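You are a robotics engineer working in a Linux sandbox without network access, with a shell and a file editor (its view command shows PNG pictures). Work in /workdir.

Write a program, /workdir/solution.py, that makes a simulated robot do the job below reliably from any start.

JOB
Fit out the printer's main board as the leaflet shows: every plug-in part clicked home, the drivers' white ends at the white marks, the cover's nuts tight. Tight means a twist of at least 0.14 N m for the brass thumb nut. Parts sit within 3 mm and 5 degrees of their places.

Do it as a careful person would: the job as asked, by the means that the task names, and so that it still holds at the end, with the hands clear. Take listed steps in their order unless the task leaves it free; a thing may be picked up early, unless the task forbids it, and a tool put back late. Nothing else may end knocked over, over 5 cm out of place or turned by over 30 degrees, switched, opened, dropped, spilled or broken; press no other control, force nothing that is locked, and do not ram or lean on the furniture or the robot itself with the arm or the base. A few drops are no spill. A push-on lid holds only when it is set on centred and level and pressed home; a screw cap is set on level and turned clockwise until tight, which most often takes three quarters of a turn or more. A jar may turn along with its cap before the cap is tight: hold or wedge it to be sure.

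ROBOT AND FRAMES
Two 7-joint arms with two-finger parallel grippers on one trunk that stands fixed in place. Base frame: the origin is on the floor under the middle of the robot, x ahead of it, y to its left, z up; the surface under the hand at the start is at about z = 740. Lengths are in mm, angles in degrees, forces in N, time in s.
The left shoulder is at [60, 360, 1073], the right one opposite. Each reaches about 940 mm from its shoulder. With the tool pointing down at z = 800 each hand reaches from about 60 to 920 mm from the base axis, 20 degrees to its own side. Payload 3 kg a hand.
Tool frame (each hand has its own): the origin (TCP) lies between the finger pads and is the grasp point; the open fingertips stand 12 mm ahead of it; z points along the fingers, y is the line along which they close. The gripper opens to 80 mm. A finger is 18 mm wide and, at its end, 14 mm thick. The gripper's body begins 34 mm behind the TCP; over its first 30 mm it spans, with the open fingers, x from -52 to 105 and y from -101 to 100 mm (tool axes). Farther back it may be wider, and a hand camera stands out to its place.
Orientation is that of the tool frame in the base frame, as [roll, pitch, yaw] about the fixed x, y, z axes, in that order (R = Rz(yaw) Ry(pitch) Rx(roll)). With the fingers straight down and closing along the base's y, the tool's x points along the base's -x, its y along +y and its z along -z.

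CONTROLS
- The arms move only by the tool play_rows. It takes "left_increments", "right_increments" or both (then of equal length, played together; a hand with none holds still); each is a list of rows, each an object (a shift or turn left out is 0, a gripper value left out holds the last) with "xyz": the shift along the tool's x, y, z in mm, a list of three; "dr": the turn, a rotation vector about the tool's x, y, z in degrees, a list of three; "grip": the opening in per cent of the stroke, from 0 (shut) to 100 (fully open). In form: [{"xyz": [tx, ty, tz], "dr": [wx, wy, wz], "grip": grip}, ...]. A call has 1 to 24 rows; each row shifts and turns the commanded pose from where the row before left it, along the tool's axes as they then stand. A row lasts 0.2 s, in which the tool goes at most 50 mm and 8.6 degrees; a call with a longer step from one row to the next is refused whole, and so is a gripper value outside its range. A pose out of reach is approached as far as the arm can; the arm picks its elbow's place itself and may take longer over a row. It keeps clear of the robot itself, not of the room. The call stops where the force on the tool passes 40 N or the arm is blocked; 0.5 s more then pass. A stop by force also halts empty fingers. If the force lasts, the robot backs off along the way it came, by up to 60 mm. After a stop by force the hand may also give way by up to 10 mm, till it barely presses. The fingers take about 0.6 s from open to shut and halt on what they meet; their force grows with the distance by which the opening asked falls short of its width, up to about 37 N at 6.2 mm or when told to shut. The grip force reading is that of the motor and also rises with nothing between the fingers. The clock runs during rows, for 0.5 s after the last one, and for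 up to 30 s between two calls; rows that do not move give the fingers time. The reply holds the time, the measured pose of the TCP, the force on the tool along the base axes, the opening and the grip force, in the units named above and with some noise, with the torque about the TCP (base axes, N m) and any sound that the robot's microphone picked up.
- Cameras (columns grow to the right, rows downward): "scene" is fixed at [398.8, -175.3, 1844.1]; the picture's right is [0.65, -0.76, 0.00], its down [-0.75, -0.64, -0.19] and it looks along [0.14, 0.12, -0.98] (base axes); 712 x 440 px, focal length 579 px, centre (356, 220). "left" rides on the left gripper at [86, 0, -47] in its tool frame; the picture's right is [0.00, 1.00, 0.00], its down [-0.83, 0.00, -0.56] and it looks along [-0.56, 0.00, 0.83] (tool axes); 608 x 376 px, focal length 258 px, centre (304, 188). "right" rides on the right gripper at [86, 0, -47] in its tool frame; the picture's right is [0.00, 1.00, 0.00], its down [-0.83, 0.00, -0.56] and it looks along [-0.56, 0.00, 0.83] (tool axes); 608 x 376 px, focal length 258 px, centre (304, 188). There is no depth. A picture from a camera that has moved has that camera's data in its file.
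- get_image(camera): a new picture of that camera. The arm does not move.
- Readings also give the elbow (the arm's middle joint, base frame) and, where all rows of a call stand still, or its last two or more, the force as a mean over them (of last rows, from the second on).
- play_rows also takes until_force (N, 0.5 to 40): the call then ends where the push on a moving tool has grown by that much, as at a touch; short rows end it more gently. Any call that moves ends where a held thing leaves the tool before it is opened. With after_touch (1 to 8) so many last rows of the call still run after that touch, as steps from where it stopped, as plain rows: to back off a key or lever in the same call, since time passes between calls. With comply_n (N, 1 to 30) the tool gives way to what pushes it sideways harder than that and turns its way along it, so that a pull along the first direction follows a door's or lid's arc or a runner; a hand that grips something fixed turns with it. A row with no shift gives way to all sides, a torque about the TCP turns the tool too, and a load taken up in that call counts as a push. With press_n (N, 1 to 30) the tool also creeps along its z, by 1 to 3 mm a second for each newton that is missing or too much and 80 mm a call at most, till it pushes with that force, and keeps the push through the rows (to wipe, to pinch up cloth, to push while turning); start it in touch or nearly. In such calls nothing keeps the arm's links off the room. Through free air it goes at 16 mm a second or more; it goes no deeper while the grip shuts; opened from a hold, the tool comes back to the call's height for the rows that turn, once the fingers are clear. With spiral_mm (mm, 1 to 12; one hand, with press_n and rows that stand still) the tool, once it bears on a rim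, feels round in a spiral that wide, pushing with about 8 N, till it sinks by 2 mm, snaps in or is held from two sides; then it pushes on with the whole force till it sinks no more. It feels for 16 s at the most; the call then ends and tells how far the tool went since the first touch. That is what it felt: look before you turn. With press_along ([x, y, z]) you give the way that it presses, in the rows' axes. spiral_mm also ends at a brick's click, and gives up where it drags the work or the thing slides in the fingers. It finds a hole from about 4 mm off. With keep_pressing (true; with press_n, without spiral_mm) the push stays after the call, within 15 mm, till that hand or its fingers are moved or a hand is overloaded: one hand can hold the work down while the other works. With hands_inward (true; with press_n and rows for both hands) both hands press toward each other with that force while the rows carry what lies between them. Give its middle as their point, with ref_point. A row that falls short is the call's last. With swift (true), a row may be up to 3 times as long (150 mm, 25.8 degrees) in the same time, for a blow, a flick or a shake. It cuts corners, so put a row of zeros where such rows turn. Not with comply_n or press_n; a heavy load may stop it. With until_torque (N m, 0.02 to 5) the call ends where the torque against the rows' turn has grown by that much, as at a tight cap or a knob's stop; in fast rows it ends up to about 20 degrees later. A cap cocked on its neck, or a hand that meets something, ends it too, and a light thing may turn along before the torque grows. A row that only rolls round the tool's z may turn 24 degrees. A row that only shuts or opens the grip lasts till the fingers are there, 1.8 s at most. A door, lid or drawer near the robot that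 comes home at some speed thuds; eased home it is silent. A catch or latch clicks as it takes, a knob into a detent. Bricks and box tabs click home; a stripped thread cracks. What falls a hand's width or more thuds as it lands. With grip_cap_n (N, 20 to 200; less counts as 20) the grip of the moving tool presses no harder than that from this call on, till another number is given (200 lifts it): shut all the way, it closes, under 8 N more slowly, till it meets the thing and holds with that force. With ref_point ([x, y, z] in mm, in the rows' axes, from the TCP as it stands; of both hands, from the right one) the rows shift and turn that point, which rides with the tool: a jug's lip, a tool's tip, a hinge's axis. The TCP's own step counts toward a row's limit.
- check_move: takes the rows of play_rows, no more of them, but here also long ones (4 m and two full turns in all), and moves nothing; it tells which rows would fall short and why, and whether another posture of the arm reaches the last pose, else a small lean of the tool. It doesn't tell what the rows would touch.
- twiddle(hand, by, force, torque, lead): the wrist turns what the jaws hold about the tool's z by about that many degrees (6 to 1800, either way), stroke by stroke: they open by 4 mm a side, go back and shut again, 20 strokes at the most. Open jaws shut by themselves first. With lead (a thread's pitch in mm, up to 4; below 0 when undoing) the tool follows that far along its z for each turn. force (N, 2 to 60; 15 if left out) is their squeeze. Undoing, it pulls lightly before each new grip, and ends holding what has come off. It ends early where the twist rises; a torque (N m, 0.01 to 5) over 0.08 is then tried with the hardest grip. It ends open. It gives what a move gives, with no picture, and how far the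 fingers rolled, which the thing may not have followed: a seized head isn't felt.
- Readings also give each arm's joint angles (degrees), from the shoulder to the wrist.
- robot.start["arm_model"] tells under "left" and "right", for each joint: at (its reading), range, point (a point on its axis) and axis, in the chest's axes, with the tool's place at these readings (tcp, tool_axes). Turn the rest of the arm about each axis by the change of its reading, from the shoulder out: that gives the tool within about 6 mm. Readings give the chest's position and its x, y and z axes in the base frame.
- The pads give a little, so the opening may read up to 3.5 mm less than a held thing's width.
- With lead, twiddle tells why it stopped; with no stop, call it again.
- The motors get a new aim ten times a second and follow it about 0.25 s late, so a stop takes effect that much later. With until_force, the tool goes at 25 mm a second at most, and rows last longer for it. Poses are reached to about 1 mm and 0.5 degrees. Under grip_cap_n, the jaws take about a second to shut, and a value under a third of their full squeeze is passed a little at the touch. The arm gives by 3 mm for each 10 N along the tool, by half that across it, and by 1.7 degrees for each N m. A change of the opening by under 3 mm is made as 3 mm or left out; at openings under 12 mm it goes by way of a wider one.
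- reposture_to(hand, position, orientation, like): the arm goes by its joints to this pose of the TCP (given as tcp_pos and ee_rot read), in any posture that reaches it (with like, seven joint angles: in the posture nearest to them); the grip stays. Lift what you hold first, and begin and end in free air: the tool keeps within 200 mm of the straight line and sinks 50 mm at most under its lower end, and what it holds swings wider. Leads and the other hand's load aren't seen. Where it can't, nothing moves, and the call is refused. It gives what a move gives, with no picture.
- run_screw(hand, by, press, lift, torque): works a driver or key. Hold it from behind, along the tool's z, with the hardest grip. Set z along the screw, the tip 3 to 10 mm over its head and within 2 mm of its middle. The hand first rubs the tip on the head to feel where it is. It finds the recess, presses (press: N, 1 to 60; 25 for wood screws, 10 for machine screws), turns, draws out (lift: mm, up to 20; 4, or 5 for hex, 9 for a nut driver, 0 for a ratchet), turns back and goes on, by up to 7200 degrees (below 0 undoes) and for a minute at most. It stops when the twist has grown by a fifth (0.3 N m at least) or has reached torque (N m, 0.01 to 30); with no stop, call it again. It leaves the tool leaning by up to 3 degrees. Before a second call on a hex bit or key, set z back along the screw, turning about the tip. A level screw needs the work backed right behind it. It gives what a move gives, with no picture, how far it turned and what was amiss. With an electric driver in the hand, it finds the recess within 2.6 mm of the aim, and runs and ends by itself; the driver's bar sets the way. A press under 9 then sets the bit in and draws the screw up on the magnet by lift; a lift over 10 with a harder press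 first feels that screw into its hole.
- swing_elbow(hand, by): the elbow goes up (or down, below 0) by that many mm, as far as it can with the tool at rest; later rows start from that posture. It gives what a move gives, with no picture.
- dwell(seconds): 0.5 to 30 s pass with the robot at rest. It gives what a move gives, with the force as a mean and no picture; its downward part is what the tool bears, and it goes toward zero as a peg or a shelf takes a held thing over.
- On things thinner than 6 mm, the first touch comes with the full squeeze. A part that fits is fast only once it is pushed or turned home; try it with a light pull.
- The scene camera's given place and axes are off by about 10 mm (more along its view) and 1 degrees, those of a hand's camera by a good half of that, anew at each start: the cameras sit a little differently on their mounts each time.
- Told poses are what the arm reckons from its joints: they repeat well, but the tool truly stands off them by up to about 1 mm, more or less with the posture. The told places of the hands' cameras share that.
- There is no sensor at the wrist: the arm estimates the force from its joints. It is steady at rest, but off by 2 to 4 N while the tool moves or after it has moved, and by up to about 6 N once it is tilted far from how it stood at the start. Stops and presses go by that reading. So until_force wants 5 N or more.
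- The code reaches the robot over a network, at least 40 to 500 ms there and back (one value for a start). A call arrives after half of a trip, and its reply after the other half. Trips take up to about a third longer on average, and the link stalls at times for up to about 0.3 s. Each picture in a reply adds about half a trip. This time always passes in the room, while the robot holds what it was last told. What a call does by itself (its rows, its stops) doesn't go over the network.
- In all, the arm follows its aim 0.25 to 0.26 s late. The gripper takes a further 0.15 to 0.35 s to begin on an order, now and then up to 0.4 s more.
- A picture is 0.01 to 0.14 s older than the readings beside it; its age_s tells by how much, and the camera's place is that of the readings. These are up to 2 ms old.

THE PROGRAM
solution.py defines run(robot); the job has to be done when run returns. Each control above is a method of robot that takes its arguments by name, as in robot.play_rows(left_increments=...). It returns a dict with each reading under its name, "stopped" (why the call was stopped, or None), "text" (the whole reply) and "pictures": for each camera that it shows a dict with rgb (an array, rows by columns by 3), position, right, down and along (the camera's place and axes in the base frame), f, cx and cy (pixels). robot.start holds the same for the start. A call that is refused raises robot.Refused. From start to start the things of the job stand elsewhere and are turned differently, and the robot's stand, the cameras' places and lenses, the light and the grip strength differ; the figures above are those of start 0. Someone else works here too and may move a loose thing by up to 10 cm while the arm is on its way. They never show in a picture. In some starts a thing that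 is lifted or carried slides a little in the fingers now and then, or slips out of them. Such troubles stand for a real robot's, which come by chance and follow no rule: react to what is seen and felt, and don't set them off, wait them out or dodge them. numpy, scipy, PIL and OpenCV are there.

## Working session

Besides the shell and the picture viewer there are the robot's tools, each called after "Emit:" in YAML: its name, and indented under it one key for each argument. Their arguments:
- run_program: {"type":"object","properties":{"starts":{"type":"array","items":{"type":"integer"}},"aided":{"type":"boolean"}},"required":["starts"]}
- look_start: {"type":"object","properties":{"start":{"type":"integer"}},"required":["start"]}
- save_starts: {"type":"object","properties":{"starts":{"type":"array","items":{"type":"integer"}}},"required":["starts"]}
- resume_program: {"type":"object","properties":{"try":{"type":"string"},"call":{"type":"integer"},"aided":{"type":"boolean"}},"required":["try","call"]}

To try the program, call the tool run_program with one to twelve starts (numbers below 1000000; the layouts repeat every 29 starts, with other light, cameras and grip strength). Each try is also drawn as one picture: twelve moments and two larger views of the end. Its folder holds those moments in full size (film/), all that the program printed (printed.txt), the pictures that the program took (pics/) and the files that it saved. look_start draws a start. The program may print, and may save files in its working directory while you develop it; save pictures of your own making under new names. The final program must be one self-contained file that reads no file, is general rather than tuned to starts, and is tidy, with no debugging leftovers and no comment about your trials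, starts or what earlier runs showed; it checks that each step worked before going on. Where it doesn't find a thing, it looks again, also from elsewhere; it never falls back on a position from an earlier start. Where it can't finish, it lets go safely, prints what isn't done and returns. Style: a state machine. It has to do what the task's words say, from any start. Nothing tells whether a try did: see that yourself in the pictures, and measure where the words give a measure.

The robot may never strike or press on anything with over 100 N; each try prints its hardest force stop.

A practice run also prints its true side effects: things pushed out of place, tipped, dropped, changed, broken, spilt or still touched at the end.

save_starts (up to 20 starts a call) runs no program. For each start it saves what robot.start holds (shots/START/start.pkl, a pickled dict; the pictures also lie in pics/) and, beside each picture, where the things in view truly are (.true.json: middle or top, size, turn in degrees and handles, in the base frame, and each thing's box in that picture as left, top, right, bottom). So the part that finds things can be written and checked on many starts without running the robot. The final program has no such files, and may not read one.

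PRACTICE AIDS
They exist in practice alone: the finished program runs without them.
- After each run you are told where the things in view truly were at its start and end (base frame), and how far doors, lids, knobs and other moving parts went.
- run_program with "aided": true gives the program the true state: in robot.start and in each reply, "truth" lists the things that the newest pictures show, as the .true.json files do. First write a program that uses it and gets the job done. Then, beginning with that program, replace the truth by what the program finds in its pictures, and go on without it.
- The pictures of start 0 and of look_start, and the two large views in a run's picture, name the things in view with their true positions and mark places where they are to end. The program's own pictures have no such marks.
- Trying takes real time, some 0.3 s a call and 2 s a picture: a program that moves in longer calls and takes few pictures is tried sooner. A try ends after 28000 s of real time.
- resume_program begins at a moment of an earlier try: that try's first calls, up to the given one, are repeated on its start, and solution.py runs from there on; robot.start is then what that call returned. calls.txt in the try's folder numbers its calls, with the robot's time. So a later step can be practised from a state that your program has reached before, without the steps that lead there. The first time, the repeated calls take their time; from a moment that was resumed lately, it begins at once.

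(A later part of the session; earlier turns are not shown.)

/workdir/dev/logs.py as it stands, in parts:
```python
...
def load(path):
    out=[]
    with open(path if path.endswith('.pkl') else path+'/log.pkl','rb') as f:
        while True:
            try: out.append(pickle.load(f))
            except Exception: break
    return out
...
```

View /workdir/tmp/m.png

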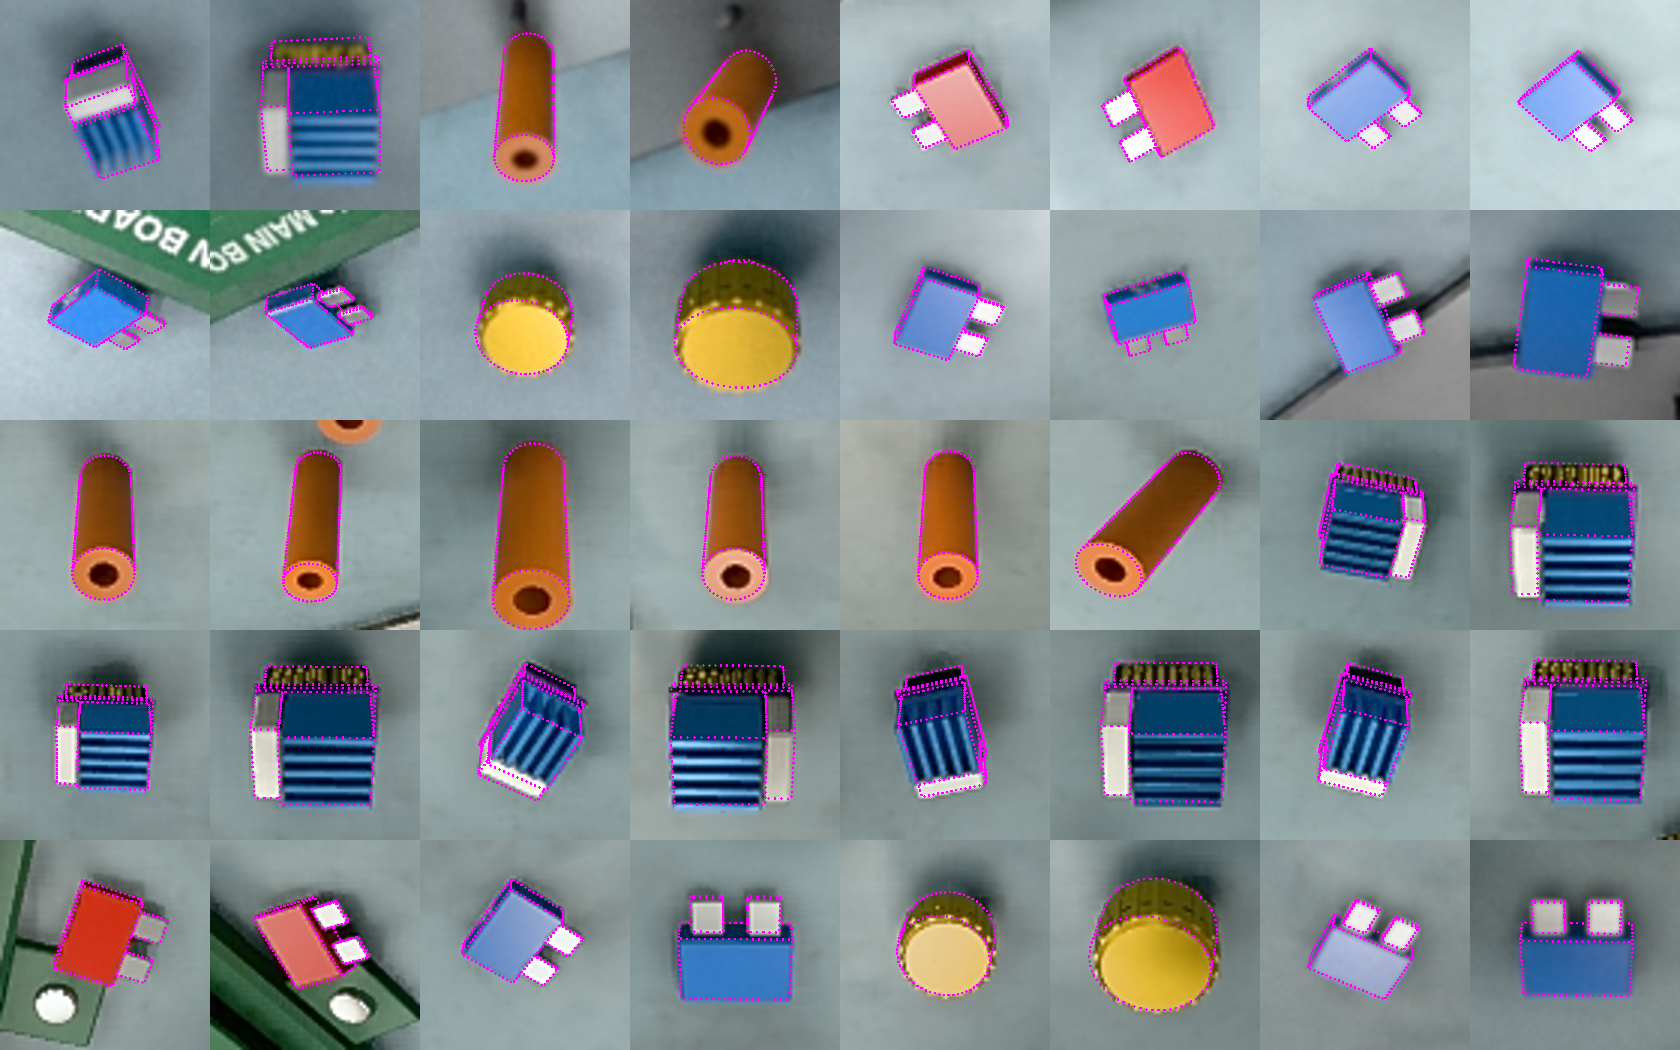

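```bash
cd /workdir; python - <<'E'
import pickle
def L(p):
    out=[]
    f=open(p,'rb')
    while True:
        try: out.append(pickle.load(f))
        except Exception: break
    return out
for p in ['runs/013_start0','runs/012_start0']:
    log=L(p+'/log.pkl')
    if len(log)==1: log=log[0]
    k=0
    for e in log:
        a=e.get('args') or e.get('kw') or e.get('k') or {}
        nm=e.get('call') or e.get('name')
        if nm=='twiddle' or 'press_n' in a or 'until_force' in a:
            r=e.get('reply') or e.get('r') or e
            k+=1
            if k<5 or nm=='twiddle' and k<9: print(nm,{x:(len(y) if isinstance(y,list) else y) for x,y in a.items()},'|',r['text'][:60].replace('\n',' '),'...',r['text'][-230:].replace('\n',' '),r.get('stopped'))
    print(list(log[1].keys()))
E
grep -n "twiddle" runs/012_start0/calls.txt | head -5; cat runs/012_start0/printed.txt | cut -c1-260 | head -20
```

```text
['stopped', 'text', 'taken', 'truth', 'pic', 'tag', 'cam', 'read']
wall 1798094147.2285044
{'name': 'red fuse', 'centre': [513.0, 241.0, 743.0], 'size': [5.0, 19.0, 20.0], 'yaw': 0.0, 'tilt': 90, 'foot_top_z': [740.0, 745.0]}
go right t 1.2 at [ 450.  -379.9  999.9] err [-0.   0.1 -0.1] F [1.5, 0.4, 1.2] T [-0.17, 0.21, 0.04] gap 80.1 0.1 
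go left t 5.1 at [505.8 240.9 789.9] err [-0.2 -0.1 -0.1] F [0.9, 0.9, -1.1] T [-0.06, 0.19, 0.28] gap 28.6 0.0 
go left t 6.3 at [505.7 241.5 756. ] err [-0.3  0.5  0. ] F [1.9, 0.2, 0.4] T [0.19, 0.05, 0.34] gap 28.6 0.0 
step left t 7.5 at [506.4 240.9 755.3] err [ 0.4 -0.1  0.3] F [1.3, 0.7, 0.3] T [0.12, -0.01, 0.3] gap 28.6 0.0 
step left t 8.7 at [506.5 240.9 754.4] err [ 0.5 -0.1  0.4] F [0.8, 0.9, 0.2] T [0.06, -0.05, 0.3] gap 28.6 0.1 
step left t 10.0 at [506.7 241.2 753.2] err [0.7 0.2 0.2] F [0.8, 0.3, -0.2] T [0.12, -0.01, 0.3] gap 28.6 0.1 
step left t 11.2 at [506.4 241.  752.5] err [0.4 0.  0.5] F [0.4, 0.0, -0.2] T [0.15, -0.05, 0.33] gap 28.6 0.0 
step left t 12.4 at [506.4 241.  752.5] err [0.4 0.  1.5] F [-0.3, 0.1, 1.9] T [0.16, -0.03, 0.34] gap 28.6 0.1 
step left t 13.7 at [506.4 241.  752.5] err [0.4 0.  0. ] F [0.5, 0.0, -0.5] T [0.14, -0.05, 0.32] gap 28.6 0.1 
grip left t 14.9 at [506.4 241.  752.5] err [0.4 0.  0. ] F [0.5, -0.1, -0.8] T [0.16, -0.06, 0.32] gap 17.7 37.1 
go left t 16.1 at [505.3 241.2 799.7] err [-0.7  0.2 -0.3] F [0.5, 0.3, -1.0] T [0.16, -0.03, 0.18] gap 17.7 36.9 
go left t 21.4 at [470.1  -0.4 899.5] err [ 0.1 -0.4 -0.5] F [1.1, 1.6, -0.6] T [-0.07, 0.25, 0.32] gap 17.7 37.6 
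go right t 26.9 at [ 468.1 -264.3  954.7] err [0. 0. 0.] F [-0.3, -1.9, 1.1] T [0.15, -0.14, -0.04] gap 27.3 0.1 ['right hand out of reach, approached as far as the arm can: row 1 (row 1: the arm would meet the other arm; short by 40.0 mm and 6.0 degrees)']
Traceback (most recent call last):
  File "<stdin>", line 10, in <module>
  File "<stdin>", line 4, in L
FileNotFoundError: [Errno 2] No such file or directory: 'runs/012_start0/log.pkl'
```

```bash
cd /workdir; ls runs/012_start0 runs/013_start0 runs/011_start0 | head -30; grep -v '^ \|^Trace' runs/013_start0/printed.txt | tail -n +15 | cut -c1-210 | head -30; grep -h "twiddle\|press_n" runs/01[0123]_start0/calls.txt | cut -c1-200 | head -14
```

```text
runs/011_start0:
calls.txt
film
film.png
log.pkl
pics
printed.txt
solution.py

runs/012_start0:
calls.txt
film
film.png
pics
printed.txt
solution.py

runs/013_start0:
calls.txt
film
film.png
log.pkl
pics
printed.txt
solution.py
go right t 28.0 at [470.2 -68.3 954.2] err [ 0.2  0.3 -0.2] F [0.0, -0.7, 0.2] T [0.09, 0.17, 0.03] gap 27.3 0.1 
50 every row is in reach
go right t 29.9 at [469.9 -47.1 932.5] err [-0.1  0.3 -0.7] F [0.8, -0.5, 0.8] T [-0.16, -0.08, 0.27] gap 27.3 0.1 
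30 every row is in reach
go right t 31.3 at [469.8 -33.4 919. ] err [-0.2 -0.2 -0.1] F [1.0, 0.1, 1.2] T [-0.17, 0.01, 0.05] gap 27.3 0.0 
22 every row is in reach
go right t 32.2 at [469.7 -27.1 913.1] err [-0.3  0.5 -0.3] F [0.3, 0.2, 1.2] T [-0.15, -0.04, 0.03] gap 27.3 0.0 
18 every row is in reach
go right t 33.2 at [469.9 -24.5 910.2] err [-0.1  0.2 -0.4] F [0.0, 0.5, 1.2] T [-0.27, -0.13, 0.12] gap 27.3 0.1 
16 every row is in reach
go right t 34.1 at [470.2 -23.3 909. ] err [ 0.2  0.  -0.2] F [-0.8, 0.1, 0.2] T [-0.11, 0.02, 0.01] gap 27.3 0.0 
grip right t 35.7 at [470.1 -23.4 909. ] err [ 0.1 -0.1 -0.2] F [-1.3, 0.1, 0.6] T [-0.14, -0.01, 0.01] gap 17.7 37.2 
grip left t 37.0 at [470.1  -0.1 899.5] err [ 0.1 -0.1 -0.5] F [-0.2, -2.3, -4.7] T [-0.12, -0.12, 0.44] gap 27.8 0.1 
go left t 38.4 at [469.4  56.5 955.5] err [-0.6 -0.1 -1.1] F [1.2, 1.2, -2.2] T [-0.26, -0.1, 0.01] gap 27.8 0.1 
go left t 40.8 at [450.1 380.2 999.6] err [ 0.1  0.2 -0.4] F [1.2, 1.6, -1.4] T [-0.09, 0.02, 0.21] gap 27.8 0.0 
go right t 42.7 at [519.6 -99.8 899.7] err [-0.4  0.2 -0.3] F [-0.9, 0.7, 1.7] T [-0.19, -0.04, 0.32] gap 17.7 36.9 
go right t 44.2 at [ 601.5 -122.8  826.1] err [ 0.1 -0.1 -0.2] F [0.3, -0.5, 2.7] T [0.04, -0.09, -0.01] gap 17.7 36.9 
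go right t 45.4 at [ 601.5 -123.4  795.6] err [ 0.1 -0.7 -0.7] F [0.0, -0.8, 0.9] T [0.02, 0.06, -0.05] gap 17.7 37.3 
go right t 46.4 at [ 601.5 -123.3  792.4] err [ 0.1 -0.6  0.1] F [0.8, -0.6, 1.9] T [0.01, 0.15, 0.11] gap 17.7 37.5 
step right t 47.6 at [ 602.2 -123.   790.9] err [ 0.8 -0.3  0.6] F [2.9, -2.0, 4.8] T [-0.27, -0.02, -0.04] gap 17.7 36.5 
step right t 48.9 at [ 602.3 -123.   789.6] err [ 0.9 -0.3  1.3] F [2.5, -2.1, 6.6] T [-0.17, 0.06, 0.06] gap 17.7 36.6 
step right t 50.1 at [ 602.3 -123.   788.8] err [ 0.9 -0.3  2.5] F [1.3, -2.4, 8.7] T [-0.24, -0.11, -0.02] gap 17.7 37.1 
step right t 51.4 at [ 602.2 -123.1  787.8] err [ 0.8 -0.4  3.5] F [0.0, -2.7, 10.7] T [-0.1, -0.19, 0.03] gap 17.7 37.3 
step right t 52.6 at [ 602.  -123.2  786.9] err [ 0.6 -0.5  4.6] F [-1.3, -3.6, 13.4] T [0.03, -0.21, 0.1] gap 17.7 37.1 
press right t 54.4 at [ 602.2 -123.   781.7] err [0. 0. 0.] F [-4.9, -4.5, 20.7] T [-0.13, 0.04, -0.1] gap 17.7 37.0 ['heard: snap']
grip right t 56.5 at [ 602.  -123.1  781.7] err [-0.2 -0.1  0. ] F [-0.5, 0.4, 2.5] T [-0.09, -0.03, -0.1] gap 27.8 0.1 
go right t 57.7 at [ 600.5 -122.4  808.4] err [-0.9  0.3 -7.9] F [-0.4, -0.1, 1.4] T [0.04, 0.0, -0.22] gap 27.8 0.0 
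wall 1798094286.5221264
163 278.8 s twiddle
165 339.1 s twiddle
163 278.8 s twiddle
165 339.1 s twiddle
167 362.1 s twiddle
169 384.4 s twiddle
171 397.1 s twiddle
173 416.1 s twiddle
175 433.3 s twiddle
177 448.9 s twiddle
179 472.2 s twiddle
```

```bash
cd /workdir; grep -n "def press" -A6 runs/013_start0/solution.py | cut -c1-220; grep -n "twiddle" runs/01[01]_start0/solution.py runs/012_start0/solution.py | cut -c1-260; grep -h -i "twid\|^tw" runs/01[012]_start0/printed.txt | cut -c1-330 | head -12; grep -n "press(" runs/008_start0/solution.py | cut -c1-200 | head -8
```

```text
runs/011_start0/solution.py:93:        h.last=robot.twiddle(hand='left',by=by,force=15,torque=tq,lead=.8); sync(h,'left'); h.rep('left',f'twiddle {tq}'); print(nut())
twiddle 0.1 left t 362.1 at [580.  -45.3 814.6] err [0. 0. 0.] F [1.0, 0.3, -1.0] T [-0.05, -0.09, 0.18] gap 29.4 0.1 ['fingers rolled: 150.0', 'strokes: 3']
twiddle 0.1 left t 384.4 at [580.2 -45.1 814.5] err [0. 0. 0.] F [-0.2, 1.1, 0.1] T [-0.05, -0.15, 0.06] gap 29.4 0.0 ['fingers rolled: 41.0', 'strokes: 3', 'stopped: the twist at the wrist rose to the torque asked for']
twiddle 0.14 left t 397.1 at [580.  -45.1 814.5] err [0. 0. 0.] F [1.9, 0.9, 0.0] T [0.01, 0.28, 0.33] gap 29.4 0.1 ['fingers rolled: 2.0', 'strokes: 2', 'stopped: the twist at the wrist rose to the torque asked for']
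twiddle 0.2 left t 416.1 at [579.5 -44.7 815.1] err [0. 0. 0.] F [0.9, 1.2, -0.2] T [-0.12, -0.13, 0.11] gap 29.4 0.2 ['fingers rolled: 150.0', 'strokes: 3']
twiddle 0.3 left t 433.3 at [579.5 -43.9 816.1] err [0. 0. 0.] F [0.2, 1.3, -1.6] T [-0.13, -0.2, 0.1] gap 29.6 0.0 ['fingers rolled: 150.0', 'strokes: 2']
twiddle 0.45 left t 448.9 at [579.  -43.4 816.8] err [0. 0. 0.] F [0.1, 2.6, 0.0] T [-0.2, -0.16, 0.15] gap 30.4 0.0 ['fingers rolled: 150.0', 'strokes: 2']
twiddle 0.7 left t 472.2 at [580.2 -45.2 817.3] err [0. 0. 0.] F [-0.8, 2.1, -0.2] T [-0.25, 0.08, 0.04] gap 29.4 0.1 ['fingers rolled: 150.0', 'strokes: 3']
```

```bash
cd /workdir; grep -n "press" runs/013_start0/solution.py runs/008_start0/solution.py | cut -c1-250 | head -8; sed -n 85,95p runs/011_start0/solution.py | cut -c1-250; cat runs/011_start0/printed.txt | cut -c1-200 | head -8
```

```text
runs/013_start0/solution.py:3:np.set_printoptions(suppress=True,linewidth=200)
runs/013_start0/solution.py:29:        if s.last['stopped'] or 'press_n' in k or 'comply_n' in k or 'out of reach' in s.last['text']: s.cmd[h]=s.pose(h)
runs/013_start0/solution.py:126:        h.play('right',[{}]*6,press_n=20); h.rep('right','press'); h.shot('right','in')
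runs/008_start0/solution.py:3:np.set_printoptions(suppress=True,linewidth=200)
runs/008_start0/solution.py:29:        if s.last['stopped'] or 'press_n' in k or 'comply_n' in k or 'out of reach' in s.last['text']: s.cmd[h]=s.pose(h)
runs/008_start0/solution.py:101:    h.play('left',[{}]*8,press_n=25); h.rep('left','press')
runs/008_start0/solution.py:110:    h.play('right',[{}]*8,press_n=25); h.rep('right','press')
runs/008_start0/solution.py:116:    h.play('right',[{}]*8,press_n=25); h.rep('right','press')
        h.play(hand,[{'xyz':[0,0,d]},{},{}]); h.rep(hand,'step')
def run(robot):
    h=H(robot)
    def nut():
        r=robot.get_image(camera='left'); t=r['truth']; t=t['things'] if isinstance(t,dict) else t
        return [(x['centre'],x['yaw']) for x in t if 'nut' in x['name'] and x['centre'][2]>790] or t
    print(nut())
    for by,tq in ((150,.1),(150,.1),(150,.14),(150,.2),(150,.3),(150,.45),(150,.7)):
        h.last=robot.twiddle(hand='left',by=by,force=15,torque=tq,lead=.8); sync(h,'left'); h.rep('left',f'twiddle {tq}'); print(nut())
    h.save()
[([580.0, -45.0, 808.0], -44.0)]
twiddle 0.1 left t 362.1 at [580.  -45.3 814.6] err [0. 0. 0.] F [1.0, 0.3, -1.0] T [-0.05, -0.09, 0.18] gap 29.4 0.1 ['fingers rolled: 150.0', 'strokes: 3']
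[([580.0, -45.0, 808.0], 167.0)]
twiddle 0.1 left t 384.4 at [580.2 -45.1 814.5] err [0. 0. 0.] F [-0.2, 1.1, 0.1] T [-0.05, -0.15, 0.06] gap 29.4 0.0 ['fingers rolled: 41.0', 'strokes: 3', 'stopped: the twist at the wrist rose to th
[([580.0, -45.0, 808.0], 121.0)]
twiddle 0.14 left t 397.1 at [580.  -45.1 814.5] err [0. 0. 0.] F [1.9, 0.9, 0.0] T [0.01, 0.28, 0.33] gap 29.4 0.1 ['fingers rolled: 2.0', 'strokes: 2', 'stopped: the twist at the wrist rose to the t
[([580.0, -45.0, 808.0], 113.0)]
twiddle 0.2 left t 416.1 at [579.5 -44.7 815.1] err [0. 0. 0.] F [0.9, 1.2, -0.2] T [-0.12, -0.13, 0.11] gap 29.4 0.2 ['fingers rolled: 150.0', 'strokes: 3']
```

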